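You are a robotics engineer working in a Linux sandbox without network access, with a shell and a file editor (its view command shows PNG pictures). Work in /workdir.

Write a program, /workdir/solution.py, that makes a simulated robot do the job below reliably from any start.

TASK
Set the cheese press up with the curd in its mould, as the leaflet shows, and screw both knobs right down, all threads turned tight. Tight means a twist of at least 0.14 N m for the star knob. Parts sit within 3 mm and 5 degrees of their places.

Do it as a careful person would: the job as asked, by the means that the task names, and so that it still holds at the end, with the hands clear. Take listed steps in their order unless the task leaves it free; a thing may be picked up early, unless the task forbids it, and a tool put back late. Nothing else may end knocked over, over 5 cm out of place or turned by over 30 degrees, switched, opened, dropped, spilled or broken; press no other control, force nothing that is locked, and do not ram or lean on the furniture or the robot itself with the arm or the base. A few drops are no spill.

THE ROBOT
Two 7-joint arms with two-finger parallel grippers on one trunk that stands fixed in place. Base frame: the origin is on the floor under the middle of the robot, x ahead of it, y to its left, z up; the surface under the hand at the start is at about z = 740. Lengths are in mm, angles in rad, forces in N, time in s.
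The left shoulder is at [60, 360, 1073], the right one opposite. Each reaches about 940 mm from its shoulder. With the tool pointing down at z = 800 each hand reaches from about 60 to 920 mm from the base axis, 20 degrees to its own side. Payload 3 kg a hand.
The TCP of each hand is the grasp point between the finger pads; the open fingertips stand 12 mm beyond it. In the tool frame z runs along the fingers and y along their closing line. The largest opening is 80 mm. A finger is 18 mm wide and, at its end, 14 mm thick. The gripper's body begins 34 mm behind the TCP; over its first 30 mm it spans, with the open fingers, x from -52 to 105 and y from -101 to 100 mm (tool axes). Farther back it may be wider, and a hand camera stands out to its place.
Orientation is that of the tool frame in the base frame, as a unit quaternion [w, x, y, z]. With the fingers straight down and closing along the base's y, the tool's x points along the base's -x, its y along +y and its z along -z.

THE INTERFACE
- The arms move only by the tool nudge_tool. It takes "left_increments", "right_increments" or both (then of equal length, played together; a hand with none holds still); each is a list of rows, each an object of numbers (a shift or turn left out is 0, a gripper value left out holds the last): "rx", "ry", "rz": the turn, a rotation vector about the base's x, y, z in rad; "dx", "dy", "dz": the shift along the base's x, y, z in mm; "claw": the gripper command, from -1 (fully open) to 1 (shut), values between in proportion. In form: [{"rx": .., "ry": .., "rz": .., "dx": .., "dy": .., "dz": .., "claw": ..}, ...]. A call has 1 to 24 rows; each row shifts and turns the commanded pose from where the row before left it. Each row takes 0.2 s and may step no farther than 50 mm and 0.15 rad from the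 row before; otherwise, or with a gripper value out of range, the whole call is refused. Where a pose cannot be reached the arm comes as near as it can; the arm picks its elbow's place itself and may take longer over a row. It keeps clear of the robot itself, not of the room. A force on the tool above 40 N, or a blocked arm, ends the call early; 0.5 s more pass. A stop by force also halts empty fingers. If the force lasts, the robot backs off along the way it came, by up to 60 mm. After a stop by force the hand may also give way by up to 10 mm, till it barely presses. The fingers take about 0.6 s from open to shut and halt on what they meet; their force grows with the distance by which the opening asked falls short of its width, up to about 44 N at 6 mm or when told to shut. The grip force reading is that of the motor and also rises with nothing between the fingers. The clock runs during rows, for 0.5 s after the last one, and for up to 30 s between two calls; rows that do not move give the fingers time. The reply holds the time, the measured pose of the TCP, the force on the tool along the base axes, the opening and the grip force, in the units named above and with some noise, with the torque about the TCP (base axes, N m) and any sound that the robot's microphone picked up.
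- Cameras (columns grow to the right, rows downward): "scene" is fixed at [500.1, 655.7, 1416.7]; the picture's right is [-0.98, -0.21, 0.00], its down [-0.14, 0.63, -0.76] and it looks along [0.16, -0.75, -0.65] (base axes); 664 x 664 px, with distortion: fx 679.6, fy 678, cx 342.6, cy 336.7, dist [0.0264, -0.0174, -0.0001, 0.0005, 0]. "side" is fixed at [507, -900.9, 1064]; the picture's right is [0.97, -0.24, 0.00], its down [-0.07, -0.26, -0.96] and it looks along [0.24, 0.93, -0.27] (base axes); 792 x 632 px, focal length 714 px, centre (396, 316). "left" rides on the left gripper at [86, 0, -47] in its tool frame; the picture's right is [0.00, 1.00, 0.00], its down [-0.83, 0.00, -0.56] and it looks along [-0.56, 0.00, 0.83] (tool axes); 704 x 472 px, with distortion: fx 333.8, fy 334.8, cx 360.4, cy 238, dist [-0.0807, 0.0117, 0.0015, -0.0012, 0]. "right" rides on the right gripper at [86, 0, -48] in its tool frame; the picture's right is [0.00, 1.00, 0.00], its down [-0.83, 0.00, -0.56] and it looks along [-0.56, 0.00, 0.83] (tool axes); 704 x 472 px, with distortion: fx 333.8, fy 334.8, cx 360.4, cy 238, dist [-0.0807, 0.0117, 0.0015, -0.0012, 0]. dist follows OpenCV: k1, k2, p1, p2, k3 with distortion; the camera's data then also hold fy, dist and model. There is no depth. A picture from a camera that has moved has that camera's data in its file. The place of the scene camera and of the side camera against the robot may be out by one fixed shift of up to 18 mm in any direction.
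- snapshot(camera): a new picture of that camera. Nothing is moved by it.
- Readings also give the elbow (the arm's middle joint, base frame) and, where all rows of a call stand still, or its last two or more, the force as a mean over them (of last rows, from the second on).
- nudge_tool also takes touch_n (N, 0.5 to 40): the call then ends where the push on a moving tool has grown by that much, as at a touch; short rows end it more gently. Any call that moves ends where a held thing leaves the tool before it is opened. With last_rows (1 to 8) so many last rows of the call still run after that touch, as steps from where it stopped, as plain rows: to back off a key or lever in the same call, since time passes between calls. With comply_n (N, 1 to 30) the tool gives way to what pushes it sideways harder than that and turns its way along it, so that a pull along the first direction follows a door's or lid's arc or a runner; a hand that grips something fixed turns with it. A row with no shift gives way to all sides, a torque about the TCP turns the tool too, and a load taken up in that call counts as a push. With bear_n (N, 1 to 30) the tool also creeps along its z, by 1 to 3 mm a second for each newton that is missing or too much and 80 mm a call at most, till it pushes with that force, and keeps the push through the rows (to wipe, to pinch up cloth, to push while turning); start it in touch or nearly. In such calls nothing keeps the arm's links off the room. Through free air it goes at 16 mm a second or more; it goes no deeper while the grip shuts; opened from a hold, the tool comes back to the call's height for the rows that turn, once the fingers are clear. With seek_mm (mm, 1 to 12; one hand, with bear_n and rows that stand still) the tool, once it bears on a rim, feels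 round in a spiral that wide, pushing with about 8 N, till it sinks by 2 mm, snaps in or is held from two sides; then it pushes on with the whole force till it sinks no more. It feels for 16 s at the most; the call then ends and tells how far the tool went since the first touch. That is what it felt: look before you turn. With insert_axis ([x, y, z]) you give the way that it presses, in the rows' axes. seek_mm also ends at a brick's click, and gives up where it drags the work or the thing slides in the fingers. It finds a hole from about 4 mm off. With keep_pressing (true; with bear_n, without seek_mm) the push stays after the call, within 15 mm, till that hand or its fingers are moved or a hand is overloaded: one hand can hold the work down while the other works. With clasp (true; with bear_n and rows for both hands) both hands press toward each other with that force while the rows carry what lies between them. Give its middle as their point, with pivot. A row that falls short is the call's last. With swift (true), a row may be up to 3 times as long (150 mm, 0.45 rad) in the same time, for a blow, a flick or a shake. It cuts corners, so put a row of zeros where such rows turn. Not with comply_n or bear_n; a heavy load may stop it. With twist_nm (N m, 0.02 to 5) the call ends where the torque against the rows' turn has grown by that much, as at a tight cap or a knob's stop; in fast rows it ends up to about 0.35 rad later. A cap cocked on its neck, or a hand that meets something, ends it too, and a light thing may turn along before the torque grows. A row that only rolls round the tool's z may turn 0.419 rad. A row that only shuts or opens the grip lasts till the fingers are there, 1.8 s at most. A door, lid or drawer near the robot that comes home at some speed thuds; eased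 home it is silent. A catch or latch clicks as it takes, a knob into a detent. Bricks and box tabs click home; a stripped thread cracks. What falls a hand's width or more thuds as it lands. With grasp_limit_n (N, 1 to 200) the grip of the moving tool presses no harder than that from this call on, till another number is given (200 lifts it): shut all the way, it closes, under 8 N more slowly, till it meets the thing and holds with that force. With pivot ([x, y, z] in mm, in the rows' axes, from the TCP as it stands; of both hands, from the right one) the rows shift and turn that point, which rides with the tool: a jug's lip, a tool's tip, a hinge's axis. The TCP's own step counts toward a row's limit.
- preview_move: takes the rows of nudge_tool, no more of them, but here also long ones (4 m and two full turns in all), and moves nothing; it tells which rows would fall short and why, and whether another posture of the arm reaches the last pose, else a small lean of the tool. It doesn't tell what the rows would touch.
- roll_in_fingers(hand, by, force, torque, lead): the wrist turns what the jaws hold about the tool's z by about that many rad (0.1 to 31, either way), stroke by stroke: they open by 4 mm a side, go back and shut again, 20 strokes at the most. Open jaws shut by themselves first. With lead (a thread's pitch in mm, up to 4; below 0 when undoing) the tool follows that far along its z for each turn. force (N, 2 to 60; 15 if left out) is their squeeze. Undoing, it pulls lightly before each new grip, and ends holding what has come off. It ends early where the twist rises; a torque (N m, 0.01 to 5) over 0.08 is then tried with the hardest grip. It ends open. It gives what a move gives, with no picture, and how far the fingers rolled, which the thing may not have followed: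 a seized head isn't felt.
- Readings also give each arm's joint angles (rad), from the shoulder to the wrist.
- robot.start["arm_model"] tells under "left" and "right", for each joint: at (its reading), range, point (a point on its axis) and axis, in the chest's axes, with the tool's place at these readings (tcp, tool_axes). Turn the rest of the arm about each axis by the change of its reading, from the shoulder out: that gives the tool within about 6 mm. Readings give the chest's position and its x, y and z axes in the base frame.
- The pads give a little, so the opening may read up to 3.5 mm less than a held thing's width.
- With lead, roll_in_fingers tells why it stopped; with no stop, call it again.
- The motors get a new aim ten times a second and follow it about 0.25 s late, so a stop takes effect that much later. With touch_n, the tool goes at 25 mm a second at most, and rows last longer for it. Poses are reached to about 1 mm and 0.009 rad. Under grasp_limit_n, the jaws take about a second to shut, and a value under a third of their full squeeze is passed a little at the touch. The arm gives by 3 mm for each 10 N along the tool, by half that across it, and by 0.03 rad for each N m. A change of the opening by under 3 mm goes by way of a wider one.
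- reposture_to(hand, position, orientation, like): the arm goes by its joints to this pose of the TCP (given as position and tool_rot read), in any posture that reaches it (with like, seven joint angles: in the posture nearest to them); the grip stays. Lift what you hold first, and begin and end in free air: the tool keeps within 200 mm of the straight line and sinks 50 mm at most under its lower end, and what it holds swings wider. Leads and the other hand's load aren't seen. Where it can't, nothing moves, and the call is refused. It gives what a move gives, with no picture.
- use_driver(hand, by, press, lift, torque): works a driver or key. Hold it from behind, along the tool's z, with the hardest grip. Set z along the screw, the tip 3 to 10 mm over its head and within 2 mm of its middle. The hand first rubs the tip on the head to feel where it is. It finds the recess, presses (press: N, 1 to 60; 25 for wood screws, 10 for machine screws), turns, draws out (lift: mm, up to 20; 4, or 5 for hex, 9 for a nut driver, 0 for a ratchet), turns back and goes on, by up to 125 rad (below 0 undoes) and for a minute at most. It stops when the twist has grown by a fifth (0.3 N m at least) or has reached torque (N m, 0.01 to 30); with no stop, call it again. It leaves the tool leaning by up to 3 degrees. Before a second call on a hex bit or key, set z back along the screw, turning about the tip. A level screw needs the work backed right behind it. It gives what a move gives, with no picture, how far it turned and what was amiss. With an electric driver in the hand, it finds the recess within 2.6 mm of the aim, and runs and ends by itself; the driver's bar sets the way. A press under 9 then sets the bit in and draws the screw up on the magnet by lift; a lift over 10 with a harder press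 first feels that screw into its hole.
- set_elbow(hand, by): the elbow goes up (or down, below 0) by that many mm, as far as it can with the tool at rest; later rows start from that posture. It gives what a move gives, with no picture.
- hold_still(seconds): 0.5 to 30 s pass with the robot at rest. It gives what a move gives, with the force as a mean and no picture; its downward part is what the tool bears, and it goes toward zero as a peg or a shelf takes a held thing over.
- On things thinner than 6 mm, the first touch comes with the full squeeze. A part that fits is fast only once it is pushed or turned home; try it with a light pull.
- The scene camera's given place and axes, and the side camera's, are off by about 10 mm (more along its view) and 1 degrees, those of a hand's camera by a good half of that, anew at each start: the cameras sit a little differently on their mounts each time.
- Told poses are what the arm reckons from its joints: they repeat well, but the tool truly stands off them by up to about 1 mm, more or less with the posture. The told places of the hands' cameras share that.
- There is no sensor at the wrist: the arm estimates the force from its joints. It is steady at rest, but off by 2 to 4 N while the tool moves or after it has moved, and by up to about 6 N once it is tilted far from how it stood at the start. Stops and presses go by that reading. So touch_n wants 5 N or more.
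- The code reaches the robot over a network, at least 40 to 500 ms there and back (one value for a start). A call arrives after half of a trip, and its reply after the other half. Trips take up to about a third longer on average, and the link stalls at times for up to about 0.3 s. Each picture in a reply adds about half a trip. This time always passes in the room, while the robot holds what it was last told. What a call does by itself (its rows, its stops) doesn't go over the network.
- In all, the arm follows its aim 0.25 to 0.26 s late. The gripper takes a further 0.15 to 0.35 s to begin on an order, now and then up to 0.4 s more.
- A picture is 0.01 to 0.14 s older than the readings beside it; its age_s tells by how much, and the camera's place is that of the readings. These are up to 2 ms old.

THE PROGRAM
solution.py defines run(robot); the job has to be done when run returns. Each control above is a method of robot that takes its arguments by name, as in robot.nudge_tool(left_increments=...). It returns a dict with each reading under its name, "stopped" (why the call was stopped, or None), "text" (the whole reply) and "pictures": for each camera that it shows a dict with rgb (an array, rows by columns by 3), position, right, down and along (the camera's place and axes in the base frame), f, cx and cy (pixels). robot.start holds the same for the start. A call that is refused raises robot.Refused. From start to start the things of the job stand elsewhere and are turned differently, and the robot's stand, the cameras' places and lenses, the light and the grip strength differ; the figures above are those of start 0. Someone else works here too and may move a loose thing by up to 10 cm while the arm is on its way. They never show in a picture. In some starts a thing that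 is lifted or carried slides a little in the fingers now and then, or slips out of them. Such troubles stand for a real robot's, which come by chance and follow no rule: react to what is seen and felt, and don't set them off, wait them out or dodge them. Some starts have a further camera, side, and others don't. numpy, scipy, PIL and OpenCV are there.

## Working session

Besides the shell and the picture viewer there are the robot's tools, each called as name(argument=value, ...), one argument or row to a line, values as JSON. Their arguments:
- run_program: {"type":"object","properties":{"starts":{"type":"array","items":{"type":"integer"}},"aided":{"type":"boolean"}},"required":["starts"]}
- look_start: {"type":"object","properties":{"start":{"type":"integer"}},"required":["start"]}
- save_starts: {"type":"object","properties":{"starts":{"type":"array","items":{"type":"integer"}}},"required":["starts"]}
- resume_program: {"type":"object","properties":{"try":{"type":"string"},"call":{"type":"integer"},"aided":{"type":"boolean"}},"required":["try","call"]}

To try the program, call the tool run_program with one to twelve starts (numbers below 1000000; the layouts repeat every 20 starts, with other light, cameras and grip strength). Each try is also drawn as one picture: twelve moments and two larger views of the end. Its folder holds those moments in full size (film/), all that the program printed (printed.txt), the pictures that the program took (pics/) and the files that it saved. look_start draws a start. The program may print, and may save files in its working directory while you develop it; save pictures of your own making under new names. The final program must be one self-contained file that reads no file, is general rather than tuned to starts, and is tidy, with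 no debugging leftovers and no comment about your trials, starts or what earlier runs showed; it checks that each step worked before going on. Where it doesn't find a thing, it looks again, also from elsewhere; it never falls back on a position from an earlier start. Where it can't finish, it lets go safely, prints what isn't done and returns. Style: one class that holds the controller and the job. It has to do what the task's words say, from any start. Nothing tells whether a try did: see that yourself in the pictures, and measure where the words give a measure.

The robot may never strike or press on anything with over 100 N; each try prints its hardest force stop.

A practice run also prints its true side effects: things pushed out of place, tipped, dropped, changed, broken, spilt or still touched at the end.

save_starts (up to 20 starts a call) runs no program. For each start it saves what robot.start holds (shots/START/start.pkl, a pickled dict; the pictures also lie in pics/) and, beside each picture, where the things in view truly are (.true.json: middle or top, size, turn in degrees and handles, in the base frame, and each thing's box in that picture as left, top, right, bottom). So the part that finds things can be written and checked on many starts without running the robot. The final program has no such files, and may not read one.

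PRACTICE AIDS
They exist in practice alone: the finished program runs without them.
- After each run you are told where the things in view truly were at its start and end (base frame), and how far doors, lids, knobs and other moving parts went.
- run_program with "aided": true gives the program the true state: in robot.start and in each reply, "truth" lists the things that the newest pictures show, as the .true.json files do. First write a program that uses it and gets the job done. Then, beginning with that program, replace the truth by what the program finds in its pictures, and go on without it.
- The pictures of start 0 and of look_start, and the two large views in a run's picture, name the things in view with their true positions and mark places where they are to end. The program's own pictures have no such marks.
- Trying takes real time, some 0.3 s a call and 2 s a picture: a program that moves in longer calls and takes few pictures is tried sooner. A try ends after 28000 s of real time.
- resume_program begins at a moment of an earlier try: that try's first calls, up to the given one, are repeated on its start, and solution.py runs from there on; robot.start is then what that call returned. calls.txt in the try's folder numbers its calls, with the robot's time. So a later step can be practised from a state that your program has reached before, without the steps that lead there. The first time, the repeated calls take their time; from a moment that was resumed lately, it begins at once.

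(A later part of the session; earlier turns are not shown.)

```bash
cd /workdir && cat src/d_detect.py
```

```text
# ---------------------------------------------------------------- finding things on the table

TABLE, BOARD = 740.0, 7.7
AREA = (520.0, 1040.0, -700.0, 660.0)
CELL = 1.6
PARTS = {"tray": 1, "mould": 1, "curd": 1, "follower": 1, "pusher": 1, "oak bar": 1, "spring": 2, "red bar": 1,
         "collar": 2, "knob": 2}
GROUNDS = ("base", "square board", "peg board")
ROUND = ("mould", "curd", "follower", "pusher", "spring", "collar")
EITHER_WAY_UP = ("mould", "curd", "pusher", "spring", "collar")

# Against the bare table: log brightness, log red over green, log green over blue; then how far brightness strays.
COLOURS = {
    "base": (-0.29, -0.29, -0.40, 0.35), "tray": (0.15, -0.25, -0.34, 0.7), "mould": (0.45, -0.21, -0.33, 0.4),
    "curd": (0.41, -0.17, -0.11, 0.25), "follower": (0.07, -0.63, -0.68, 0.4), "pusher": (-0.03, 0.05, 0.01, 0.3),
    "oak bar": (-0.2, 0.06, 0.04, 0.3), "spring": (-0.25, -0.63, 0.0, 0.5), "red bar": (-0.35, 0.62, -0.27, 0.4),
    "collar": (-0.2, 0.01, 0.62, 0.6), "knob": (-0.65, -0.26, -0.38, 0.45), "square board": (0.19, -0.11, -0.12, 0.25),
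    "peg board": (0.19, -0.11, -0.12, 0.25), "leaflet": (0.35, -0.21, -0.33, 0.4), "table": (0.0, 0.0, 0.0, 0.35),
}


def stance(kind, pose):
    """The pose, shifted so that the part's middle is over the origin and its lowest point is level with it."""
    shape = SHAPES[kind]
    return shift(*-carry(pose, shape.height / 2 * Z)[:2], -carry(pose, shape.skin)[:, 2].min()) @ pose


def rest(level, turns=1, span=math.pi, pose=shift(), basin=0):
    """A way to lie: with its clearest outline at that level, and tried at so many headings.
    A part comes to lie so if it is let go tipped by less than the basin, in degrees, from that pose."""
    return Record(level=level, pose=pose, basin=basin * DEG, tip=angle_between(pose[:3, 2], Z),
                  headings=(np.arange(turns) - turns // 2) * span / turns)


def fallen(kind, tip, level, turns, span=math.pi, basin=8):
    return rest(level, turns, span, stance(kind, turn(tip * DEG * Y) @ turn(math.pi / 6 * (kind == "knob") * Z)), basin)


# The first way is the right one; parts that have slipped from the fingers may lie in the others.
RESTS = {
    "base": [rest(22, 60)], "tray": [rest(16, 24, 2 * math.pi)], "oak bar": [rest(18, 60)], "red bar": [rest(12, 60)],
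    "mould": [rest(64, basin=32), fallen("mould", 90, 38, 18)],
    "curd": [rest(46, basin=32), fallen("curd", 90, 32, 18)],
    "follower": [rest(7, basin=60), fallen("follower", 137, 22, 24, 2 * math.pi)],
    "pusher": [rest(35, basin=32), fallen("pusher", 90, 22, 18)],
    "spring": [rest(28, basin=20), fallen("spring", 90, 9, 15)],
    "collar": [rest(9, basin=45), fallen("collar", 90, 13, 12)],
    "knob": [rest(18, 4, math.pi / 3, basin=28), fallen("knob", 45, 16, 18, 2 * math.pi, 15),
             fallen("knob", 90, 18, 18, 2 * math.pi, 16), fallen("knob", 180, 11, 4, math.pi / 3)],
    "square board": [rest(8, 30, math.pi / 2)], "peg board": [rest(8, 60)],
    "leaflet": [rest(2, 21, 0.5, shift(z=2) @ turn(-57 * DEG * Y))],
}


def log_colour(image):
    logs = np.log(np.maximum(cv2.transform(image, np.linalg.inv(OPPONENT)), 0) + 6)
    return cv2.transform(logs, np.array([[1 / 3, 1 / 3, 1 / 3], [1, -1, 0], [0, 1, -1]]))


def likeness(colour, kind):
    """From 0 to 1, how much these colours, taken against the table's, are those of the kind."""
    *mean, stray = COLOURS[kind]
    spread = 0.055 + 0.16 * math.hypot(*mean[1:])
    return np.exp(-0.5 * (((colour - np.float32(mean)) / np.float32([stray, spread, spread])) ** 2).sum(-1))


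def fingers_in(view):
    """The fingers and their pose in the camera's frame."""
    return fingers(view.opening), inverse(view.camera) @ view.tool


def beside_fingers(view):
    """A mask of the pixels that the fingers leave free."""
    mask = np.ones(view.image.shape[:2], np.uint8)
    shape, pose = fingers_in(view)
    for low, high in shape.boxes:
        corners = project(view, carry(pose, list(itertools.product(*zip(low - 1.5, high + 1.5)))))
        cv2.fillConvexPoly(mask, cv2.convexHull(corners.astype(np.int32)), 0)
    return mask


def from_above(view, height):
    """The picture redrawn on a level plane, with the weight that each cell of it deserves."""
    x, y = np.meshgrid(*[np.arange(low + 1.5 * CELL, high, 4 * CELL) for low, high in (AREA[:2], AREA[2:])])
    points = carry(inverse(view.camera), np.stack([x, y, height + 0 * x], -1))
    weight = (points[..., 2] > 0.5 * np.abs(points[..., :2]).max(-1)) * (300 / np.linalg.norm(points, axis=-1)) ** 4
    pixels, weight = (cv2.resize(a.astype(np.float32), None, fx=4, fy=4) for a in (project(view, points), weight))
    free = cv2.remap(beside_fingers(view), pixels, None, cv2.INTER_NEAREST)
    return sample(view, pixels), np.minimum(weight, 2) * cv2.erode(free, np.ones((3, 3), np.uint8))


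def table_colour(views):
    """The colour of the bare table in these pictures: the middle one of their wood colours."""
    colours = np.vstack([log_colour(image)[weight > 0.2] for image, weight in (from_above(view, TABLE) for view in views)])
    return np.median(colours[(colours[:, 1] > 0.12) & (colours[:, 2] > 0.15)], 0)


def plan_view(views, kind, height):
    """What the views agree on in a level plane: the direction of its edges, and where it has the kind's colour."""
    edges, colour, total = 0.0, 0.0, 0.02
    for view in views:
        image, weight = from_above(view, height)
        dx, dy = (cv2.Sobel(image, cv2.CV_32F, k, 1 - k) / (8 * (image[..., :1] + 30)) for k in (1, 0))
        xx, yy, xy = (dx * dx).sum(-1), (dy * dy).sum(-1), (dx * dy).sum(-1)
        edges = edges + np.stack([xx - yy, 2 * xy]) * weight / (xx + yy + 0.03 ** 2)
        colour = colour + likeness(log_colour(image) - view.table, kind) * weight
        total = total + weight
    return Record(edges=edges / total, colour=colour / total)


def stencil(points, values, half):
    grid = np.zeros((2 * half + 1, 2 * half + 1), np.float32)
    cells = np.clip(np.rint(points[:, :2] / CELL).astype(int) + half, 0, 2 * half)
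    np.add.at(grid, (cells[:, 1], cells[:, 0]), values / len(points))
    return grid


def guesses(kind, way, views, ground, count):
    """The poses at which the outline and the colour of a shape that lies that way best meet the plan view."""
    shape, pose, plan = SHAPES[kind], way.pose, plan_view(views, kind, ground + way.level)
    eye = carry(inverse(pose), 1e4 * Z)
    edges = edges_from(shape, eye)
    edges = edges[~hidden(shape, edges[:, :3], eye)]
    points, tangents, face = carry(pose, edges[:, :3]), edges[:, 3:] @ pose[:3, :3].T, carry(pose, shape.skin[::3])
    near = (np.abs(points[:, 2] - way.level) < 7) & (np.abs(tangents[:, 2]) < 0.9)
    points, tangents, face = points[near], tangents[near], face[np.abs(face[:, 2] - way.level - 19) < 21]
    half = int(np.linalg.norm(np.vstack([points, face])[:, :2], axis=1).max() / CELL) + 2
    scores = []
    for angle in way.headings:
        turned = carry(turn(angle * Z), points)
        double = 2 * (np.arctan2(tangents[:, 0], -tangents[:, 1]) + angle)
        outline = sum(cv2.filter2D(channel, -1, stencil(turned, values, half), borderType=cv2.BORDER_CONSTANT)
                      for channel, values in zip(plan.edges, (np.cos(double), np.sin(double))))
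        filling = cv2.filter2D(plan.colour, -1, stencil(carry(turn(angle * Z), face), 1.0, half),
                               borderType=cv2.BORDER_CONSTANT)
        scores.append(np.maximum(outline, 0) * filling)
    best, found = np.max(scores, 0), []
    for _ in range(count):
        row, column = np.unravel_index(best.argmax(), best.shape)
        angle = way.headings[np.argmax([score[row, column] for score in scores])]
        place = shift(AREA[0] + CELL * column, AREA[2] + CELL * row, ground)
        found.append((float(best[row, column]), place @ turn(angle * Z) @ pose))
        cv2.circle(best, (int(column), int(row)), int(min(shape.radius, 25) / CELL) + 2, 0, -1)
    return found


def thing_sight(view, shape, pose, others=(), first=0):
    """A shape in a view, behind the fingers and other things; six parameters from the first on move it."""
    back = inverse(view.camera)
    blockers = [fingers_in(view)] + [(SHAPES[other.kind], back @ other.pose) for other in others]
    return Record(view=view, shape=shape, blockers=blockers, depends=range(first, first + 6),
                  pose=lambda change: back @ nudged(pose, change[first:first + 6]))


def showing(views, kind, pose):
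    """The views that show this thing best."""
    def distance(view):
        middle = carry(inverse(view.camera) @ pose, SHAPES[kind].height / 2 * Z)
        inside = middle[2] > 20 and in_picture(view, project(view, middle), -SHAPES[kind].radius / 2)
        return np.linalg.norm(middle) if inside else math.inf
    ranked = sorted(views, key=distance)
    return [view for view in ranked[:5] if distance(view) < min(650, 1.7 * distance(ranked[0]) + 150)]


def colour_share(sights, kind):
    """How much the visible surface of the sighted thing has the colour of its kind."""
    shares = []
    for sight in sights:
        pose, shape = sight.pose(np.zeros(6)), sight.shape
        skin = shape.skin[::len(shape.skin) // 300]
        points = carry(pose, skin[~hidden(shape, skin, inverse(pose)[:3, 3])])
        pixels = project(sight.view, points)
        keep = in_picture(sight.view, pixels) & (points[:, 2] > 20)
        for other, where in sight.blockers:
            keep &= ~hidden(other, carry(inverse(where), points), inverse(where)[:3, 3], 0.4)
        if keep.any():
            shares.append(likeness(log_colour(sample(sight.view, pixels[None, keep]))[0] - sight.view.table, kind))
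    return float(np.concatenate(shares).mean()) if shares else 0.0


def ground_under(points, others):
    """The height of the table, a board or the base's plate at these points."""
    heights = np.full(len(points), TABLE)
    for other in others:
        if other.kind in GROUNDS:
            (_, high), = SHAPES[other.kind].boxes
            inside = (np.abs(carry(inverse(other.pose), points)[:, :2]) < high[:2]).all(1)
            heights[inside] = np.maximum(heights[inside], TABLE + high[2])
    return heights


def resting(kind, way, pose, others, sway):
    """How a thing that lies that way, with its outline about where the pose has it, rests on the ground.
    Over an edge it tips as if its weight were shifted by sway."""
    seen = carry(pose @ inverse(way.pose), way.level * Z)
    level = turn(heading(pose @ inverse(way.pose)) * Z)
    skin = carry(level @ way.pose, SHAPES[kind].skin[::3])
    skin, lean = skin[skin[:, 2] < skin[:, 2].min() + 8], np.eye(4)
    lowest, slope = skin[:, 2].min(), 0 if way.tip else 0.55
    for _ in range(2):
        foot = seen - way.level * lean[:3, 2]
        needed = ground_under(skin + foot, others) - skin[:, 2] + lowest
        plane = linprog([1, *sway], -np.c_[np.ones(len(skin)), skin[:, :2]], -needed,
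                        bounds=[(None, None), (-slope, slope), (-slope, slope)]).x
        lean = turn_between(Z, [-plane[1], -plane[2], 1])
    return shift(*(seen - way.level * lean[:3, 2])[:2], plane[0]) @ lean @ level @ way.pose


def way_of(kind, pose):
    return min(RESTS[kind], key=lambda way: abs(way.pose[2, 2] - pose[2, 2]))


def leans(way, pose):
    return (pose @ inverse(way.pose))[2, 2] < 0.9995


def tray_heading(views, pose):
    """The tray's pose, turned about its axis to where its spout and its pins show best."""
    turned = [pose @ turn(angle * DEG * Z) for angle in range(-27, 28, 3)]
    fits = [fit([thing_sight(view, TRAY_MARKS, one) for view in views], [0.3, 0.3, 0.2, 0, 0, 0.03]) for one in turned]
    best = np.argmax([share for _, share in fits])
    return turned[best] @ turn(fits[best][0][5] * Z)


def settle(kind, pose, views, others=(), slack=3.0):
    """Fits a thing to the views: resting on the ground or, where that shows clearly better, leaning freely."""
    shape, views, way, seeds = SHAPES[kind], showing(views, kind, pose), way_of(kind, pose), []
    for x, y in ((0, 0), (2, 2), (-2, 2), (-2, -2), (2, -2)) if kind in PARTS else ():
        seed = resting(kind, way, shift(-x, -y) @ pose, others, (3 * x, 3 * y))
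        if all(np.abs(difference(seed, other)[2:] * (0.5, 30, 30, 0)).max() > 1 for other in seeds):
            seeds.append(seed)
    if not seeds or pose[2, 3] > seeds[0][2, 3] + 10 or leans(way, pose):
        seeds.append(pose)
    spin = 0.0 if kind in ROUND and pose[2, 2] > 0.7 else min(0.15, 2 * slack / shape.radius)
    blockers, tried = [other for other in others if other.kind == "base" or other.pose[2, 3] > TABLE + DECK], []

    def attempt(seed, rise, lean, tries, handicap):
        sights = [thing_sight(view, shape, seed, blockers) for view in views]
        change, share = fit_widely(sights, np.array([slack, slack, rise, lean, lean, spin]), tries, 0.62)
        tried.append((share - handicap, share, nudged(seed, change)))

    for seed in seeds:
        attempt(seed, *((1.2, 0.03) if leans(way, seed) and kind in PARTS else (0.7, 0.003)), 2, 0.01 * len(tried))
    if kind in PARTS and 0.3 < max(entry[1] for entry in tried) < 0.6:
        attempt(max(tried, key=lambda entry: entry[0])[2], 4, min(0.15, 9 / shape.radius), 3, 0.1)
    _, share, pose = max(tried, key=lambda entry: entry[0])
    if kind == "tray":
        pose, share = fit_standing(views, kind, tray_heading(views, pose), blockers, [1, 1, 0.5, 0.005, 0.005, 0.01], 1)
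    colour = colour_share([thing_sight(view, shape, pose, blockers) for view in views], kind)
    return Record(kind=kind, pose=pose, share=share, colour=colour, score=share * math.sqrt(colour))


def sure(thing):
    return thing.share > 0.42 and thing.colour > (0.03 if thing.share > 0.6 else 0.1)


def overlap(thing, other):
    """Whether two things would stand in the same place."""
    gap = np.linalg.norm(carry(thing.pose, SHAPES[thing.kind].height / 2 * Z)
                         - carry(other.pose, SHAPES[other.kind].height / 2 * Z))
    reach = min(20, max(SHAPES[thing.kind].radius, SHAPES[other.kind].radius))
    return gap < reach and (thing.kind in PARTS) == (other.kind in PARTS)


def detect(kind, views, count, others, way=0, grounds=(0, BOARD)):
    """So many of the likeliest things of a kind that lie that way in the views, best first, apart from the others."""
    found = []
    for ground in grounds if kind in PARTS else (0,):
        found += guesses(kind, RESTS[kind][way], views, TABLE + ground, 4 if kind in PARTS else 1)
    things = []
    for likelihood, pose in sorted(found, key=lambda guess: -guess[0]):
        clear = [thing for thing in things if thing.share > 0.55 and thing.colour > 0.15]
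        if len(clear) >= count or likelihood < 0.04:
            break
        if not any(overlap(Record(kind=kind, pose=pose), other) for other in [*clear, *others]):
            things.append(settle(kind, pose, views, others))
    kept = []
    for thing in sorted(things, key=lambda thing: -thing.score):
        if not any(overlap(thing, other) for other in [*kept, *others]):
            kept.append(thing)
    return kept[:count]


def detect_anyhow(kind, views, others):
    """The likeliest thing of a kind that is sure enough, however and wherever it lies; None if there is none."""
    found = [thing for way in range(len(RESTS[kind])) for thing in detect(kind, views, 1, others, way, (0, BOARD, DECK))]
    return max(filter(sure, found), key=lambda thing: thing.share * thing.colour ** 0.2, default=None)


def face_pins(base, views):
    """Turns the base round if its pins show better at the other side."""
    pins = model([circle(2.9, z, x, y, 1.0) for x, y in BASE_PINS for z in (DECK, DECK + 7)],
                 [(x, y, 0, 2.9, DECK, DECK + 8) for x, y in BASE_PINS])
    base.pose = max((base.pose, base.pose @ turn(math.pi * Z)), key=lambda pose: fit(
        [thing_sight(view, pins, pose) for view in showing(views, "base", pose)], [0.5, 0.5, 0.5, 0, 0, 0])[1])


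def adjust(views, mounts, things):
    """Fits the cameras' mounts and the things' poses together to all views, and gives the mounts."""
    first = {hand: 6 * k for k, hand in enumerate(mounts)}
    sights = [pad_sight(view, mounts[view.hand], first[view.hand]) for view in views]
    for place, thing in zip(itertools.count(6 * len(mounts), 6), things):
        for view in showing(views, thing.kind, thing.pose):
            def pose(change, view=view, thing=thing, place=place):
                camera = view.tool @ nudged(mounts[view.hand], change[first[view.hand]:][:6])
                return inverse(camera) @ nudged(thing.pose, change[place:place + 6])
            sights.append(Record(view=view, shape=SHAPES[thing.kind], blockers=[fingers_in(view)], pose=pose,
                                 depends=np.r_[first[view.hand] + np.arange(6), place + np.arange(6)]))
    spreads = [[1, 1, 1, 0.008, 0.008, 0.008]] * len(mounts)
    spreads += [[2, 2, 0.7, 0.002, 0.002, 0 if thing.kind in ROUND else 0.01] for thing in things]
    changes = fit(sights, np.ravel(spreads))[0].reshape(-1, 6)
    for thing, change in zip(things, changes[len(mounts):]):
        thing.pose = nudged(thing.pose, change)
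    return {hand: nudged(mounts[hand], change) for hand, change in zip(mounts, changes)}


def clasped(kind, grip):
    """A part's pose in the tool's frame as the shut pads square it: a frame between the pads, and the part in that."""
    pads = carry(inverse(grip), 5 * Z)
    middle = np.array([pads[0] * kind.endswith("bar"), 0, pads[2]])
    frame, axis = shift(*carry(grip, middle)), unit(grip[:3, 2] * (1, 0, 1))
    frame[:3, :3] = np.c_[np.cross(Y, axis), Y, axis]
    frame[1, 3] = math.copysign(50.5, frame[1, 3]) if kind == "tray" else 0
    spin = heading(inverse(frame) @ grip)
    if kind.endswith("bar"):
        spin = math.pi * round(spin / math.pi)
    return frame, turn(spin * Z) @ shift(*-middle)


def fit_held(view, kind, grip):
    """A held part's pose in the tool's frame and how well it shows there: as it was, unless it has clearly slid."""
    shape = COIL if kind == "spring" else SHAPES[kind]
    squash = np.diag([1, min(1, (view.opening - 0.5) / 54.2) if kind == "curd" else 1, 1, 1])
    spin = {"tray": 0.03, "knob": 0.1, "spring": 0.5}.get(kind, 0.0 if kind in ROUND else 0.006)
    spread = np.array([1.0, 0.4, 1.0, 0.03 if kind == "tray" else 0.008, 0.025, spin])

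    def attempt(grip, wider, tries):
        frame, local = clasped(kind, grip)
        seen = inverse(view.camera) @ view.tool @ frame
        sight = Record(view=view, shape=shape, blockers=[fingers_in(view)], depends=range(6),
                       pose=lambda change: seen @ nudged(np.eye(4), change) @ squash @ local)
        change, share = fit_widely([sight], spread * (wider, 1, wider, 1, wider, 1), tries, 1.0, 7 + 2 * wider)
        return frame @ nudged(np.eye(4), change) @ local, share

    def best(wider, tries):
        grips = [grip @ turn(k * math.pi / 3 * Z) for k in range(6 if kind == "spring" else 1)]
        found = max((attempt(one, wider, tries // len(grips) + 1) for one in grips), key=lambda entry: entry[1])
        if kind == "tray":
            found = inverse(view.tool) @ tray_heading([view], view.tool @ found[0]), found[1]
        return attempt(found[0], 1, 1) if kind == "tray" or wider > 1 else found

    steady, slid = best(1, 1), best(5, 30)
    found, share = slid if slid[1] > steady[1] + 0.05 else steady
    return found @ turn(-heading(inverse(grip) @ found) * (kind in ROUND) * Z), share


def fit_standing(views, kind, pose, others, spread, tries=3, enough=0.5):
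    """A thing's pose near the given one, behind the others and what the hand held, and how well it shows there."""
    sights = [thing_sight(view, SHAPES[kind], pose, [*others, *view.load]) for view in views]
    change, share = fit_widely(sights, np.array(spread, float), tries, enough, 12 if tries > 1 else 0)
    return nudged(pose, change), share


def in_sight(views, thing, others):
    """Whether enough of a thing's edges would show in these views to fit it."""
    sights = [thing_sight(view, SHAPES[thing.kind], thing.pose, [*others, *view.load]) for view in views]
    traced = linearise(sights, np.zeros(6), 5)
    return traced is not None and len(traced.places) >= 20


def fit_rod_tops(views, base, rods):
    """The base's pose, shifted so that the tops of these rods are just where the views show them."""
    sights = []
    for view, x in itertools.product(views, rods):
        sights.append(thing_sight(view, SHAPES["rod top"], base, view.load))
        sights[-1].pose = lambda change, pose=sights[-1].pose, x=x: pose(change) @ shift(x)
    change, share = fit(sights, [0.7, 0.7, 0.5, 0, 0, 0.003 * (len(rods) - 1)])
    return nudged(base, change), share
```

```bash
cd /workdir && sed -n 1,290p src/e_plan.py
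```

```text
# ---------------------------------------------------------------- reach, clearance, grips and paths

SHOULDERS = {"left": np.array([60.0, 360.0, 1073.0]), "right": np.array([60.0, -360.0, 1073.0])}
SIDES = {"left": 1, "right": -1}
DOWN = turn(math.pi * Y)
UPPER_ARM, LOWER_ARM, LONGEST_STRETCH = 326.6, 392.8, 716.5
ROLL_RANGE = (-3.648, 2.077)
MAP_CORNER, MAP_SIZE = np.array([380, -800]), np.array([820, 1600])
MARGINS = (2, 4, 7, 11, 17, 26, 40)


def lattice(xs, ys, zs):
    return np.array(list(itertools.product(xs, ys, zs)), float)


# Points on the hand's body in the tool's frame: palm, flanks, the box, the camera, its stalk and the last link.
HAND = np.vstack([
    lattice(steps(-32, 32, 11), steps(-101, 101, 11), [-34]), lattice([-32, 32], steps(-101, 101, 11), [-56, -80, -102]),
    lattice(steps(-32, 32, 11), [-101, 101], [-100]), lattice([-25, 25], steps(-97, 75, 12), [-124, -147]),
    lattice([-52, -42], steps(-20, 20, 11), [-39, -60, -82]), lattice(steps(73, 106, 11), steps(-17, 17, 12), [-36, -75]),
    lattice(steps(40, 68, 10), [-8, 8], [-52, -85]), *[circle(49, -z, gap=13)[:, :3] for z in (100, 130, 160, 190)]])
# Points on the wrist, from its middle: toward the hand, along the tool, and toward the arm's inner side.
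WRIST = np.vstack([*[circle(52, z, gap=14)[:, :3] for z in steps(-56, 114, 15)], circle(40, 130, gap=14)[:, :3],
                   lattice([20, 35, 50], [52], steps(-48, 48, 16))])
WRIST = WRIST[WRIST[:, 1] > -36]
# Points on the forearm: toward the inner side, across, and back from the wrist.
FOREARM = np.vstack([circle(54, back, inner, gap=17)[:, :3] for back in steps(35, 300, 22)
                     for inner in {max(0, 76 - 0.29 * back), 0}])


def finger_points(opening):
    """Points on the ends of the fingers and of their shoulders, in the tool's frame."""
    return np.vstack([lattice(steps(low[0], high[0], 4.5), steps(low[1], high[1], 4.7), [high[2]])
                      for low, high in fingers(opening).boxes])


def corner(a, b, opposite):
    """The angle between two sides of a triangle."""
    return np.arccos(np.clip((a ** 2 + b ** 2 - opposite ** 2) / (2 * a * b), -1, 1))


def posture(hand, tools):
    """How an arm stands, elbow up, for each of these tool poses."""
    axis = tools[:, :3, 2]
    hub = tools[:, :3, 3] - 207 * axis - SHOULDERS[hand]
    forearm = unit(unit(hub) - 0.5 * Z)
    for _ in range(4):
        ahead = unit(forearm - (forearm * axis).sum(1, keepdims=True) * axis)
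        wrist = hub - 88 * ahead
        stretch = np.linalg.norm(wrist, axis=1, keepdims=True)
        slope = np.arcsin(wrist[:, 2:] / stretch) - corner(stretch, LOWER_ARM, UPPER_ARM) - 0.212
        forearm = np.cos(slope) * unit(wrist * (1, 1, 0)) + np.sin(slope) * Z
    roll = SIDES[hand] * np.arctan2(-(ahead * tools[:, :3, 1]).sum(1), -(ahead * tools[:, :3, 0]).sum(1))
    roll = np.where(roll > sum(ROLL_RANGE) / 2 + math.pi, roll - 2 * math.pi, roll)
    elbow_hinge, wrist_hinge = unit(np.cross(Z, wrist)), np.cross(ahead, axis)
    twist = np.arctan2((np.cross(wrist_hinge, elbow_hinge) * forearm).sum(1), (wrist_hinge * elbow_hinge).sum(1))
    return Record(wrist=wrist + SHOULDERS[hand], stretch=stretch[:, 0], ahead=ahead, forearm=forearm, roll=roll,
                  inner=-SIDES[hand] * wrist_hinge, twist=SIDES[hand] * twist,
                  flex=np.arccos(np.clip((forearm * axis).sum(1), -1, 1)))


def joint_angles(hand, tool):
    """The angles of that posture for one tool pose."""
    arm, side = posture(hand, tool[None]), SIDES[hand]
    wrist, stretch = arm.wrist[0] - SHOULDERS[hand], arm.stretch[0]
    angles = (-side * math.atan2(wrist[1], wrist[0]), angle_between(Z, wrist) - corner(stretch, UPPER_ARM, LOWER_ARM) - 0.255,
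              0, math.pi + 0.467 - corner(UPPER_ARM, LOWER_ARM, stretch), arm.twist[0], arm.flex[0], arm.roll[0])
    return [float(angle) for angle in angles]


def strain(hand, tools, slack=0.0):
    """A cost for each tool pose: low well within reach, endless beyond it or over at the other arm's side."""
    arm = posture(hand, tools)
    spare = np.minimum(arm.roll - ROLL_RANGE[0], ROLL_RANGE[1] - arm.roll)
    lean = np.arccos(np.clip(-tools[:, 2, 2], -1, 1))
    cost = (np.maximum(arm.stretch - 675, 0) / 20) ** 2 + 4 * np.maximum(0.5 - spare, 0) + 0.6 * (lean / 0.35) ** 2
    fine = ((arm.stretch < LONGEST_STRETCH + slack) & (np.minimum(spare, arm.flex - 0.1) > 0.2 - 0.03 * slack)
            & (np.abs(arm.twist) < 1.3 + 0.06 * slack) & (lean < 1.0 + 0.03 * slack) & (tools[:, 1, 3] * SIDES[hand] > -260 - 3 * slack))
    return np.where(fine, cost + 0.05 * np.abs(arm.roll) + 4 * np.maximum(np.abs(arm.twist) - 0.8, 0), math.inf)


def map_cells(points):
    cells = np.clip((points[..., :2] - MAP_CORNER + 0.5).astype(np.int32), 0, MAP_SIZE - 1)
    return cells[..., 0] * MAP_SIZE[1] + cells[..., 1]


def relief(things, snags=(), slack=0.0):
    """The scene to plan in: a height map of the things for each margin by which they are widened, the frame that
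    leads into the maps, the tool poses that went wrong before, and the slack by which limits may be passed."""
    heights = np.full(MAP_SIZE.prod(), TABLE, np.float32)
    for thing in things:
        points = carry(thing.pose, SHAPES[thing.kind].skin)
        np.maximum.at(heights, map_cells(points), points[:, 2].astype(np.float32))
    maps = [heights.reshape(MAP_SIZE)]
    for growth in np.diff(MARGINS, prepend=0):
        maps.append(cv2.dilate(maps[-1], cv2.getStructuringElement(cv2.MORPH_ELLIPSE, (2 * growth + 1,) * 2)))
    return Record(maps=[heights.ravel() for heights in maps[1:]], frame=shift(), snags=snags, slack=slack)


def spread_out(tools, points):
    return points.astype(np.float32) @ tools[:, :3, :3].transpose(0, 2, 1).astype(np.float32) + tools[:, None, :3, 3]


def rises(scene, hand, tools, opening, load=None):
    """How far each tool pose would have to rise for the arm to clear everything, by ever wider margins."""
    arm = posture(hand, tools)
    wrists, forearms = tools.copy(), tools.copy()
    wrists[:, :3] = np.stack([arm.ahead, tools[:, :3, 2], arm.inner, arm.wrist], 2)
    forearms[:, :3] = np.stack([arm.inner, np.cross(arm.forearm, arm.inner), -arm.forearm, arm.wrist], 2)
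    tools, wrists, forearms = scene.frame @ tools, scene.frame @ wrists, scene.frame @ forearms
    groups = [(spread_out(tools, finger_points(opening)), 1.0, (0, 1, 2, 4)), (spread_out(tools, HAND), 4.0, (2, 3, 4, 5)),
              (spread_out(wrists, WRIST), 6.0, (3, 4, 5, 6)), (spread_out(forearms, FOREARM), 6.0, (3, 4, 5, 6))]
    if load is not None:
        groups.append((spread_out(tools, load), 1.0, (0, 1, 2, 4)))
    needs = []
    for points, gap, levels in groups:
        cells = map_cells(points)
        needs.append([(scene.maps[level][cells] - points[..., 2]).max(1) + gap for level in levels])
    return np.max(needs, 0)


def raised(tools, heights):
    tools = np.array(tools)
    tools[..., 2, 3] += heights
    return tools


def judge(scene, hand, tools, opening, give, per_mm, headroom):
    """The cost of each tool pose and the rise that it needs, of which give is allowed.
    The arm must also reach the pose raised by the headroom."""
    cost = np.maximum(strain(hand, tools, scene.slack), strain(hand, raised(tools, headroom), scene.slack))
    rise, fine = np.zeros(len(tools)), np.flatnonzero(np.isfinite(cost))
    for some in np.array_split(fine, len(fine) // 400 + 1) if len(fine) else ():
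        needs = np.maximum(rises(scene, hand, tools[some], opening)[:3], 0)
        options = per_mm * needs + 1.5 * (needs[:, None] < needs - 0.5).sum(1) + np.maximum(needs - give, 0)
        options[needs > give + scene.slack] = math.inf
        rise[some] = np.take_along_axis(needs, options.argmin(0)[None], 0)[0]
        cost[some] += options.min(0)
    for snag in scene.snags:
        near = np.linalg.norm((tools - snag)[:, :2, 3], axis=1) < 25
        cost += 6 * (near & (np.linalg.norm((tools - snag)[:, :3, :3], axis=(1, 2)) < 0.6))
    return cost, rise


def handling(width, tips, give, seat, entry, drop=1.0, force=200.0, support="base"):
    """width: between the pads. tips: how far the fingertips stay over the part's underside; give: how much more they may.
    seat, entry: that underside's height over the base's, when home and when it first meets the press.
    drop: how far it may slide home after it is let go. support: what it is centred on."""
    return Record(width=width, tips=tips, give=give, seat=seat, entry=entry, drop=drop, force=force, support=support)


HANDLING = {
    "tray": handling(3, 4.5, 1, 23.8, 31),
    "mould": handling(64, 36, 7, 27.2, 33.5, support="tray"),
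    "curd": handling(54, 24, 3, 27.2, 91.2, 52, 5.0, support="mould"),
    "follower": handling(16, 12, 7, 75.7, 91.2, 8, support="mould"),
    "pusher": handling(35.6, 17, 7, 83.1, 103.3, 8, support="follower"),
    "oak bar": handling(40, 3, 7, 118.4, ROD_TOP, 52),
    "spring": handling(15.6, 14, 7, 136.3, ROD_TOP, 22),
    "red bar": handling(24, 1.5, 5, 166.4, ROD_TOP, 14),
    "collar": handling(22, 1.5, 3, 178.1, ROD_TOP, 6),
    "knob": handling(34, 4.5, 7, 196.7, ROD_TOP),
}
KNOB_DOWN, PITCH, LOBE = 189.3, 1.25, math.pi / 3
FULL_CIRCLE = np.array([turn(angle * DEG * Z) for angle in range(0, 360, 10)])


def grip_pose(tips, lean):
    """The tool leaning about its closing line, its fingers' lowest point at height tips, its pads on the z axis."""
    pose = turn(lean * Y) @ DOWN
    lowest = carry(pose, finger_points(0))[:, 2].min()
    pads = carry(pose, (float(np.clip(-9 * lean, -4, 4)), 0, 7))
    return shift(-pads[0], 0, tips - lowest) @ pose


def grips_for(kind):
    """The ways to hold a part, as tool poses in its frame; their costs; whether each is central enough to fit it;
    and the turns about its axis that leave the part the same."""
    tips, found = HANDLING[kind].tips, []
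    if kind == "tray":
        for angle, side, lean, shallow in itertools.product(range(-60, 241, 10), (-1, 1), range(-30, 31, 10), (0, 3, 6)):
            site = turn(angle * DEG * Z) @ shift(50.5) @ turn(side * math.pi / 2 * Z)
            found.append((site @ grip_pose(tips + shallow, lean * DEG), 0.3 * shallow + abs(lean) / 30, True))
        turns = FULL_CIRCLE[:1]
    elif kind.endswith("bar"):
        for along, lean in itertools.product(range(-72, 73, 6), range(-36, 37, 6)):
            found.append((shift(along) @ grip_pose(tips, lean * DEG), (along / 35) ** 2, abs(along) < 50))
        turns = FULL_CIRCLE[::18]
    else:
        found = [(grip_pose(tips, lean * DEG), 0.0, True) for lean in range(-42, 43, 6)]
        turns = FULL_CIRCLE
    poses, costs, central = (np.array(column) for column in zip(*found))
    camera_low = np.maximum(-poses[:, 2, 0], 0)
    alone = Record(kind=kind, pose=shift(780, 360, TABLE))
    opening = min(80, HANDLING[kind].width + (14 if kind == "tray" else 30))
    free = rises(relief([alone]), "left", alone.pose @ poses, opening)[0] < 0.5
    return Record(poses=poses[free], costs=(costs + (10 if kind == "spring" else 2) * camera_low)[free],
                  central=central[free], turns=turns)


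GRIPS = {kind: grips_for(kind) for kind in PARTS}


def judge_turns(scene, hand, poses, grips, *limits):
    """The tool poses that hold a part at each of these poses with each grip, and their costs and rises."""
    tools = poses[:, None] @ grips[None]
    costs, needs = (values.reshape(tools.shape[:2]) for values in judge(scene, hand, tools.reshape(-1, 4, 4), *limits))
    return Record(tools=tools, costs=costs, rises=needs)


def best_turns(*choices):
    """For each grip, the cheapest of those."""
    found = judge_turns(*choices)
    best = found.costs.argmin(0), np.arange(found.costs.shape[1])
    return Record(tools=found.tools[best], costs=found.costs[best], rises=found.rises[best])


def picks(scene, hand, kind, pose):
    """For each grip, the best way to take a part at this pose, with the fingers wide open or else less so."""
    how, best = HANDLING[kind], None
    poses = pose @ GRIPS[kind].turns[::6 if kind == "knob" else 1]
    for gap, extra in ((14 if kind == "tray" else 30 if kind.endswith("bar") else 20, 0.0), (9, 1.0)):
        opening = min(80, how.width + gap)
        found = best_turns(scene, hand, poses, GRIPS[kind].poses, opening, how.give, 0.5, 60)
        found.costs, found.openings = found.costs + extra + GRIPS[kind].costs, np.full(len(found.costs), opening)
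        best = best or found
        better = found.costs < best.costs
        for key, values in vars(found).items():
            getattr(best, key)[better] = values[better]
    return best


def seatings(scene, hand, kind, seat, grips=None):
    """For each of these grips, or else of all, the best way to let a part go at its seat in the press."""
    how = HANDLING[kind]
    found = best_turns(scene, hand, seat @ GRIPS[kind].turns, GRIPS[kind].poses if grips is None else grips,
                       how.width + 7, how.drop, 0.06, how.entry - how.seat + 14)
    if grips is None:
        found.costs[~GRIPS[kind].central] = math.inf
    return found


def set_downs(scene, hand, kind, spot, grips):
    """For each grip, the best way to set a part down on a free spot."""
    return best_turns(scene, hand, spot @ GRIPS[kind].turns, grips, min(80, HANDLING[kind].width + 12), 2.5, 0.5, 60)


def plan_strokes(scene, pose):
    """The hand and the grip that turn a knob at this pose best, and the headings between which its strokes run."""
    best, grips = Record(cost=math.inf), GRIPS["knob"].poses
    for hand in SIDES:
        costs = judge_turns(scene, hand, shift(*pose[:3, 3]) @ FULL_CIRCLE, grips, 48, 0.5, 0, 45).costs + GRIPS["knob"].costs
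        for lobes in (1, 2):
            worst = np.max([np.roll(costs, -k, 0) for k in range(6 * lobes + 1)], 0) + 6 / lobes
            low, grip = np.unravel_index(worst.argmin(), worst.shape)
            if worst[low, grip] < best.cost:
                best = Record(cost=worst[low, grip], hand=hand, grip=grips[grip], low=low * 10 * DEG,
                              high=low * 10 * DEG + lobes * LOBE)
    return best


def bare_ground(views, things):
    """A map of where the views show the bare table, or a board or a part lies."""
    seen = 0
    for view in views:
        image, weight = from_above(view, TABLE)
        seen = np.maximum(seen, likeness(log_colour(image) - view.table, "table") * (weight > 0.05))
    to_map = np.float32([[0, CELL, AREA[2] - MAP_CORNER[1]], [CELL, 0, AREA[0] - MAP_CORNER[0]]])
    bare = cv2.warpAffine(np.uint8(cv2.blur(seen, (5, 5)) > 0.25), to_map, tuple(int(n) for n in MAP_SIZE[::-1]))
    bare.ravel()[relief(things).maps[0] > TABLE + 1] = 1
    return cv2.morphologyEx(bare, cv2.MORPH_CLOSE, np.ones((15, 15), np.uint8)).ravel() > 0


def footprint(kind):
    skin = SHAPES[kind].skin
    return skin[::len(skin) // 300] * (1, 1, 0)


def free_spots(scene, kind, things, bare):
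    """Poses at which a part would stand level on bare ground, with room round it."""
    outline, spots = footprint(kind), []
    angles = range(0, 360, 30) if kind == "tray" else range(0, 180, 15) if kind.endswith("bar") else [0]
    for x, y in itertools.product(range(570, 800, 20), range(-560, 561, 20)):
        ground = ground_under(np.array([[x, y, TABLE]]), things)[0]
        if ground > TABLE + 10 or scene.maps[5][map_cells(np.array([x, y]))] > ground + 1.5:
            continue
        for angle in angles:
            pose = shift(x, y, ground) @ turn(angle * DEG * Z)
```

```bash
cd /workdir && sed -n 290,545p src/e_plan.py
```

```text
            pose = shift(x, y, ground) @ turn(angle * DEG * Z)
            cells = map_cells(carry(pose, outline))
            if (scene.maps[4][cells].max() < ground + 1.5 and bare[cells].mean() > 0.97
                    and ground_under(carry(pose, 1.1 * outline), things).min() == ground):
                spots.append(pose)
    return spots


def cheapest(taking, leaving):
    """The cheapest hand and grip, given each hand's ways to take a part and to leave it."""
    hand = min(taking, key=lambda hand: (taking[hand].costs + leaving[hand].costs).min())
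    costs, take = taking[hand].costs + leaving[hand].costs, taking[hand]
    k = costs.argmin()
    return Record(cost=costs[k], hand=hand, tool=raised(take.tools[k], take.rises[k]), opening=take.openings[k], spot=None)


def plan_move(part, seat, others, bare, snags):
    """How to take a part: straight to its seat or, where that is much easier, first to a free spot."""
    kind, grips = part.kind, GRIPS[part.kind]
    scene, without = relief([part, *others], snags), relief(others, snags)
    taking = {hand: picks(scene, hand, kind, part.pose) for hand in SIDES}
    seating = {hand: seatings(without, hand, kind, seat) for hand in SIDES}
    best = cheapest(taking, seating)
    first = min(taking, key=lambda hand: taking[hand].costs.min())
    least = taking[first].costs.min() + min((ways.costs + grips.costs).min() for ways in seating.values())
    if best.cost < 7 or best.cost <= least + 6:
        return best

    def rough_cost(spot):
        def reach(hand, ways):
            some = np.argsort(ways.costs)[:3]
            tools = spot @ grips.turns[::len(grips.turns) // 6 + 1, None] @ grips.poses[some]
            return min(50, (strain(hand, tools.reshape(-1, 4, 4)).reshape(-1, 3) + ways.costs[some]).min())
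        return (np.linalg.norm((spot - part.pose)[:2, 3]) / 300 + reach(first, taking[first])
                + min(reach(hand, seating[hand]) for hand in SIDES))

    for tried, spot in enumerate(sorted(free_spots(without, kind, others, bare), key=rough_cost)[:180:3]):
        if tried >= 12 and np.isfinite(best.cost):
            break
        leg = cheapest({first: taking[first]}, {first: set_downs(without, first, kind, spot, grips.poses)})
        if leg.cost + 4 < best.cost:
            leg.cost += 4 + cheapest({hand: picks(without, hand, kind, spot) for hand in SIDES}, seating).cost
            if leg.cost < best.cost:
                best, leg.spot = leg, spot
    return best


def plan_clearing(parts, centres, things, bare, snags):
    """How to take one of these parts that lies close to the centres to a free spot well away; None if none does."""
    def distance(pose):
        return min(np.linalg.norm((pose - centre)[:2, 3]) for centre in centres)

    for part in sorted((part for part in parts if distance(part.pose) < 210), key=lambda part: distance(part.pose)):
        kind, others = part.kind, [thing for thing in things if thing is not part]
        scene, without = relief(things, snags), relief(others, snags)
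        taking = {hand: picks(scene, hand, kind, part.pose) for hand in SIDES}
        spots = [spot for spot in free_spots(without, kind, others, bare) if distance(spot) > 270 and spot[0, 3] < 740]
        for spot in sorted(spots, key=lambda spot: np.linalg.norm((spot - part.pose)[:2, 3]))[:60:3]:
            plan = cheapest(taking, {hand: set_downs(without, hand, kind, spot, GRIPS[kind].poses) for hand in SIDES})
            if plan.cost < 16:
                plan.part, plan.spot = part, spot
                return plan
    return None


def moved(things, change):
    return [Record(kind=thing.kind, pose=change @ thing.pose) for thing in things]


def pick_cost(part, others, snags):
    scene = relief([part, *others], snags)
    return min(picks(scene, hand, part.kind, part.pose).costs.min() for hand in SIDES)


def best_hold(scene, path, tools, opening):
    """The cost, the hand and the one of these tool poses that go along with a path of changes best."""
    best = Record(cost=math.inf)
    for hand in SIDES:
        some = tools[np.isfinite(strain(hand, tools) + strain(hand, path[-1] @ tools))]
        if len(some):
            costs = judge_turns(scene, hand, np.array(path[:0:-3] + path[:1]), some, opening, 0, 0, 45).costs.max(0)
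            if costs.min() < best.cost:
                best = Record(cost=costs.min(), hand=hand, tool=some[costs.argmin()], opening=opening, path=path)
    return best


def slides(bar, others, bare):
    """The paths, in small steps, along which a bar can slide without meeting anything."""
    scene, outline = relief(others), carry(bar.pose, footprint(bar.kind))
    paths, seen = [[shift()]], {(0, 0)}
    for path in paths:
        ground = ground_under(carry(path[-1], outline), others).max()
        for step in ((-1, 0), (0, -1), (0, 1), (-1, -1), (-1, 1)) if len(path) < 32 else ():
            place = tuple(np.rint(path[-1][:2, 3] / 10) + step)
            change = shift(*np.multiply(place, 10))
            cells = map_cells(carry(change, outline))
            if (place not in seen and bare[cells].mean() > 0.75
                    and scene.maps[min(len(path) - 1, 1)][cells].max() < ground + 1.5):
                seen.add(place)
                paths.append([*path, change])
    return paths[1:]


def plan_drag(bar, others, bare, snags):
    """How to draw a bar along the ground, by pressing on it, toward a place where it is easier to take;
    None if there is no way."""
    scene, grips, way = relief(others, snags), GRIPS[bar.kind], RESTS[bar.kind][0]
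    tops = carry(bar.pose, lattice(steps(-84, 84, 28), [0], [SHAPES[bar.kind].height]))
    leans = (FULL_CIRCLE[::2, None] @ np.array([grip_pose(0, lean * DEG) for lean in range(0, 43, 6)])).reshape(-1, 4, 4)
    presses = np.vstack([shift(*top) @ leans for top in tops])
    level = (shift(*bar.pose[:3, 3]) @ turn(heading(bar.pose) * Z) @ grips.turns[:, None] @ grips.poses[::2]).reshape(-1, 4, 4)

    def rough_cost(path):
        costs = np.minimum(*(strain(hand, path[-1] @ level) for hand in SIDES)) + np.tile(grips.costs[::2], 2)
        return costs.min() + len(path) / 6

    def cost(path):
        there = Record(kind=bar.kind, pose=resting(bar.kind, way, path[-1] @ bar.pose, others, (0, 0)))
        return pick_cost(there, others, snags) + len(path) / 6

    limit = min(pick_cost(bar, others, snags), 30) - 10
    paths = sorted(slides(bar, others, bare), key=rough_cost)[:40:2] if limit > 0 else []
    for path in itertools.takewhile(lambda path: cost(path) < limit, sorted(paths, key=cost)):
        for end in range(len(path), min(len(path) - 1, 4), -3):
            hold = best_hold(scene, path[:end], presses, 4)
            if hold.cost < 16:
                return hold
    return None


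def trailing(base, x, bearing):
    """How the base moves, step by step, while its rod at x is drawn at this bearing and its other end trails."""
    rod, outward = carry(base, (x, 0, 0)), np.sign(x) * base[:3, 0]
    pull, tail = carry(turn(bearing * Z), outward), rod - 210 * outward
    for distance in range(0, 181, 10):
        hitch = rod + distance * pull
        way = unit(hitch - tail)
        tail = hitch - 210 * way
        yield shift(*hitch) @ turn((math.atan2(way[1], way[0]) - math.atan2(outward[1], outward[0])) * Z) @ shift(*-rod)


def tows(base, rods, scene, bare):
    """Where the base gets to by one tow at these rods, then by two and by three: a list of journeys for each."""
    outline = carry(base, rectangle(109.8, 67.2, 0, 4.0)[:, :3])

    def crowding(change):
        cells = map_cells(carry(change, outline))
        return ((scene.maps[2][cells] > TABLE + 2).sum() + 5 * (scene.maps[0][cells] > TABLE + 2).sum()
                + (~bare[cells]).sum() / 20)

    journeys, seen, allowed = [Record(change=shift(), length=0, first=None)], set(), crowding(shift()) + 1.5
    for _ in range(3):
        starts, journeys = journeys[::len(journeys) // 100 + 1], []
        for start, x, bearing in itertools.product(starts, rods, range(-120, 121, 20)):
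            changes = (change @ start.change for change in trailing(start.change @ base, x, bearing * DEG))
            path = list(itertools.takewhile(lambda change: crowding(change) < allowed, changes))
            for end in range(len(path) - 1, 1, -2):
                place = tuple(np.rint(carry(path[end] @ base, lattice(RODS, [0], [0]))[:, :2].ravel() / 16))
                if place not in seen:
                    seen.add(place)
                    journeys.append(Record(change=path[end], length=start.length + 100 + 10 * end,
                                           first=start.first or Record(x=x, path=path[:end + 1])))
        yield journeys


def plan_tow(press, rods, part, seat, others, bare, snags):
    """How to begin drawing the press by these rods to where the part is easier to take and to fit
    and the knobs are easier to turn; None if there is no such place."""
    base, scene, alone, kind = press[0].pose, relief([part, *others], snags), relief(press), part.kind
    opening, takes = min(80, HANDLING[kind].width + 9), {}
    for hand in SIDES:
        found = judge_turns(scene, hand, part.pose @ GRIPS[kind].turns, GRIPS[kind].poses, opening, 4, 0.5, 60)
        some = np.argsort(found.costs.ravel())[:min(24, np.isfinite(found.costs).sum())]
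        takes[hand] = found.tools.reshape(-1, 4, 4)[some]

    def rough_cost(journey):
        alone.frame = inverse(journey.change)
        taking = [judge(alone, hand, tools, opening, 4, 0.5, 0)[0].min() for hand, tools in takes.items() if len(tools)]
        far = [min(np.linalg.norm(carry(journey.change @ base, (x, 0, 0))[:2] - shoulder[:2])
                   for shoulder in SHOULDERS.values()) for x in RODS]
        return min([30, *taking]) + np.maximum(np.subtract(far, 760), 0).sum() / 15 + journey.length / 100

    def hardship(change):
        things = [*moved(press, change), *others]
        around = relief(things, snags)
        costs = [pick_cost(part, things, snags),
                 min(seatings(around, hand, kind, change @ seat).costs.min() for hand in SIDES)]
        costs += [plan_strokes(around, change @ base @ shift(x, 0, KNOB_DOWN)).cost for x in rods]
        return np.minimum(costs, 40) @ (1, 1, 0.5, 0.5)[:len(costs)]

    leans = np.array([grip_pose(ROD_TOP - 16, lean * DEG) for lean in range(-12, 25, 6)])
    grips, best, limit = (FULL_CIRCLE[::3, None] @ leans).reshape(-1, 4, 4), None, hardship(shift()) - 5
    for journeys in tows(base, rods, scene, bare):
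        for journey in sorted(journeys, key=rough_cost)[:30:2]:
            cost = hardship(journey.change) + journey.length / 100
            hold = best_hold(scene, journey.first.path, base @ shift(journey.first.x) @ grips, 30) if cost < limit else None
            if hold and cost + hold.cost / 4 < limit:
                best, limit, hold.x = hold, cost + hold.cost / 4, journey.first.x
        if best and limit < 22:
            break
    return best


def sweep(hand, start, goal, count):
    """Tool poses from start to goal: round the shoulder, and with a roll that the wrist's range allows."""
    ends = []
    for tool, roll in zip((start, goal), SIDES[hand] * posture(hand, np.array([start, goal])).roll):
        x, y, z = tool[:3, 3] - SHOULDERS[hand]
        bearing = math.atan2(y, x)
        local = turn(-bearing * Z) @ tool
        lean = turn_between(-Z, local[:3, 2])
        twist = roll + wrap(heading(inverse(lean) @ local @ DOWN) - roll)
        ends.append(np.r_[bearing, math.hypot(x, y), z, twist, turn_vector(lean)])
    return np.array([shift(*SHOULDERS[hand]) @ turn(e[0] * Z) @ shift(e[1], 0, e[2]) @ turn(e[4:]) @ turn(e[3] * Z) @ DOWN
                     for e in np.linspace(*ends, count)])


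def arch(heights):
    """The lowest line without a hollow that lies over these heights."""
    line_, places = np.array(heights, float), np.arange(len(heights))
    for a, b in itertools.combinations(places, 2):
        line_[a:b + 1] = np.maximum(line_[a:b + 1], np.interp(places[a:b + 1], (a, b), (heights[a], heights[b])))
    return line_


def within_reach(hand, tools, stretch=LONGEST_STRETCH):
    """The tool poses, drawn toward the shoulder where the arm would have to stretch farther than that."""
    tools = np.array(tools)
    for _ in range(3):
        excess = np.maximum(posture(hand, tools).stretch - stretch, 0)
        tools[:, :3, 3] -= excess[:, None] * unit((tools[:, :3, 3] - SHOULDERS[hand]) * (1, 1, 0))
    return tools


def straight_up(hand, tool, height):
    """Poses from the tool's up by that height, as straight as the arm's reach allows."""
    heights = steps(0, height, 30)
    return within_reach(hand, raised([tool] * len(heights), heights), max(LONGEST_STRETCH, *posture(hand, tool[None]).stretch))


def route(scene, hand, start, goal, opening, load, floor):
    """Tool poses from over the start to over the goal, clear of everything, with nothing under the floor."""
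    turning = np.ptp(posture(hand, np.array([start, goal])).roll) + angle_between(start[:3, 2], goal[:3, 2])
    tools = sweep(hand, start, goal, int(max(np.linalg.norm((goal - start)[:2, 3]) / 14, turning / 0.1)) + 2)
    lowest = finger_points(opening) if load is None else np.vstack([finger_points(opening), load])
    heights = np.full(len(tools), -math.inf)
    heights[[0, -1]] = start[2, 3], goal[2, 3]
    for _ in range(5):
        need = np.maximum(rises(scene, hand, tools, opening, load)[3] + 12, floor - spread_out(tools, lowest)[..., 2].min(1))
        need = np.pad(tools[:, 2, 3] + need, 1, "edge")
        heights = arch(np.max([heights, need[:-2], need[1:-1], need[2:]], 0))
        tools[:, 2, 3] = heights
        if posture(hand, tools).stretch.max() < LONGEST_STRETCH + 0.5:
            break
        tools = within_reach(hand, tools)
    return tools
```

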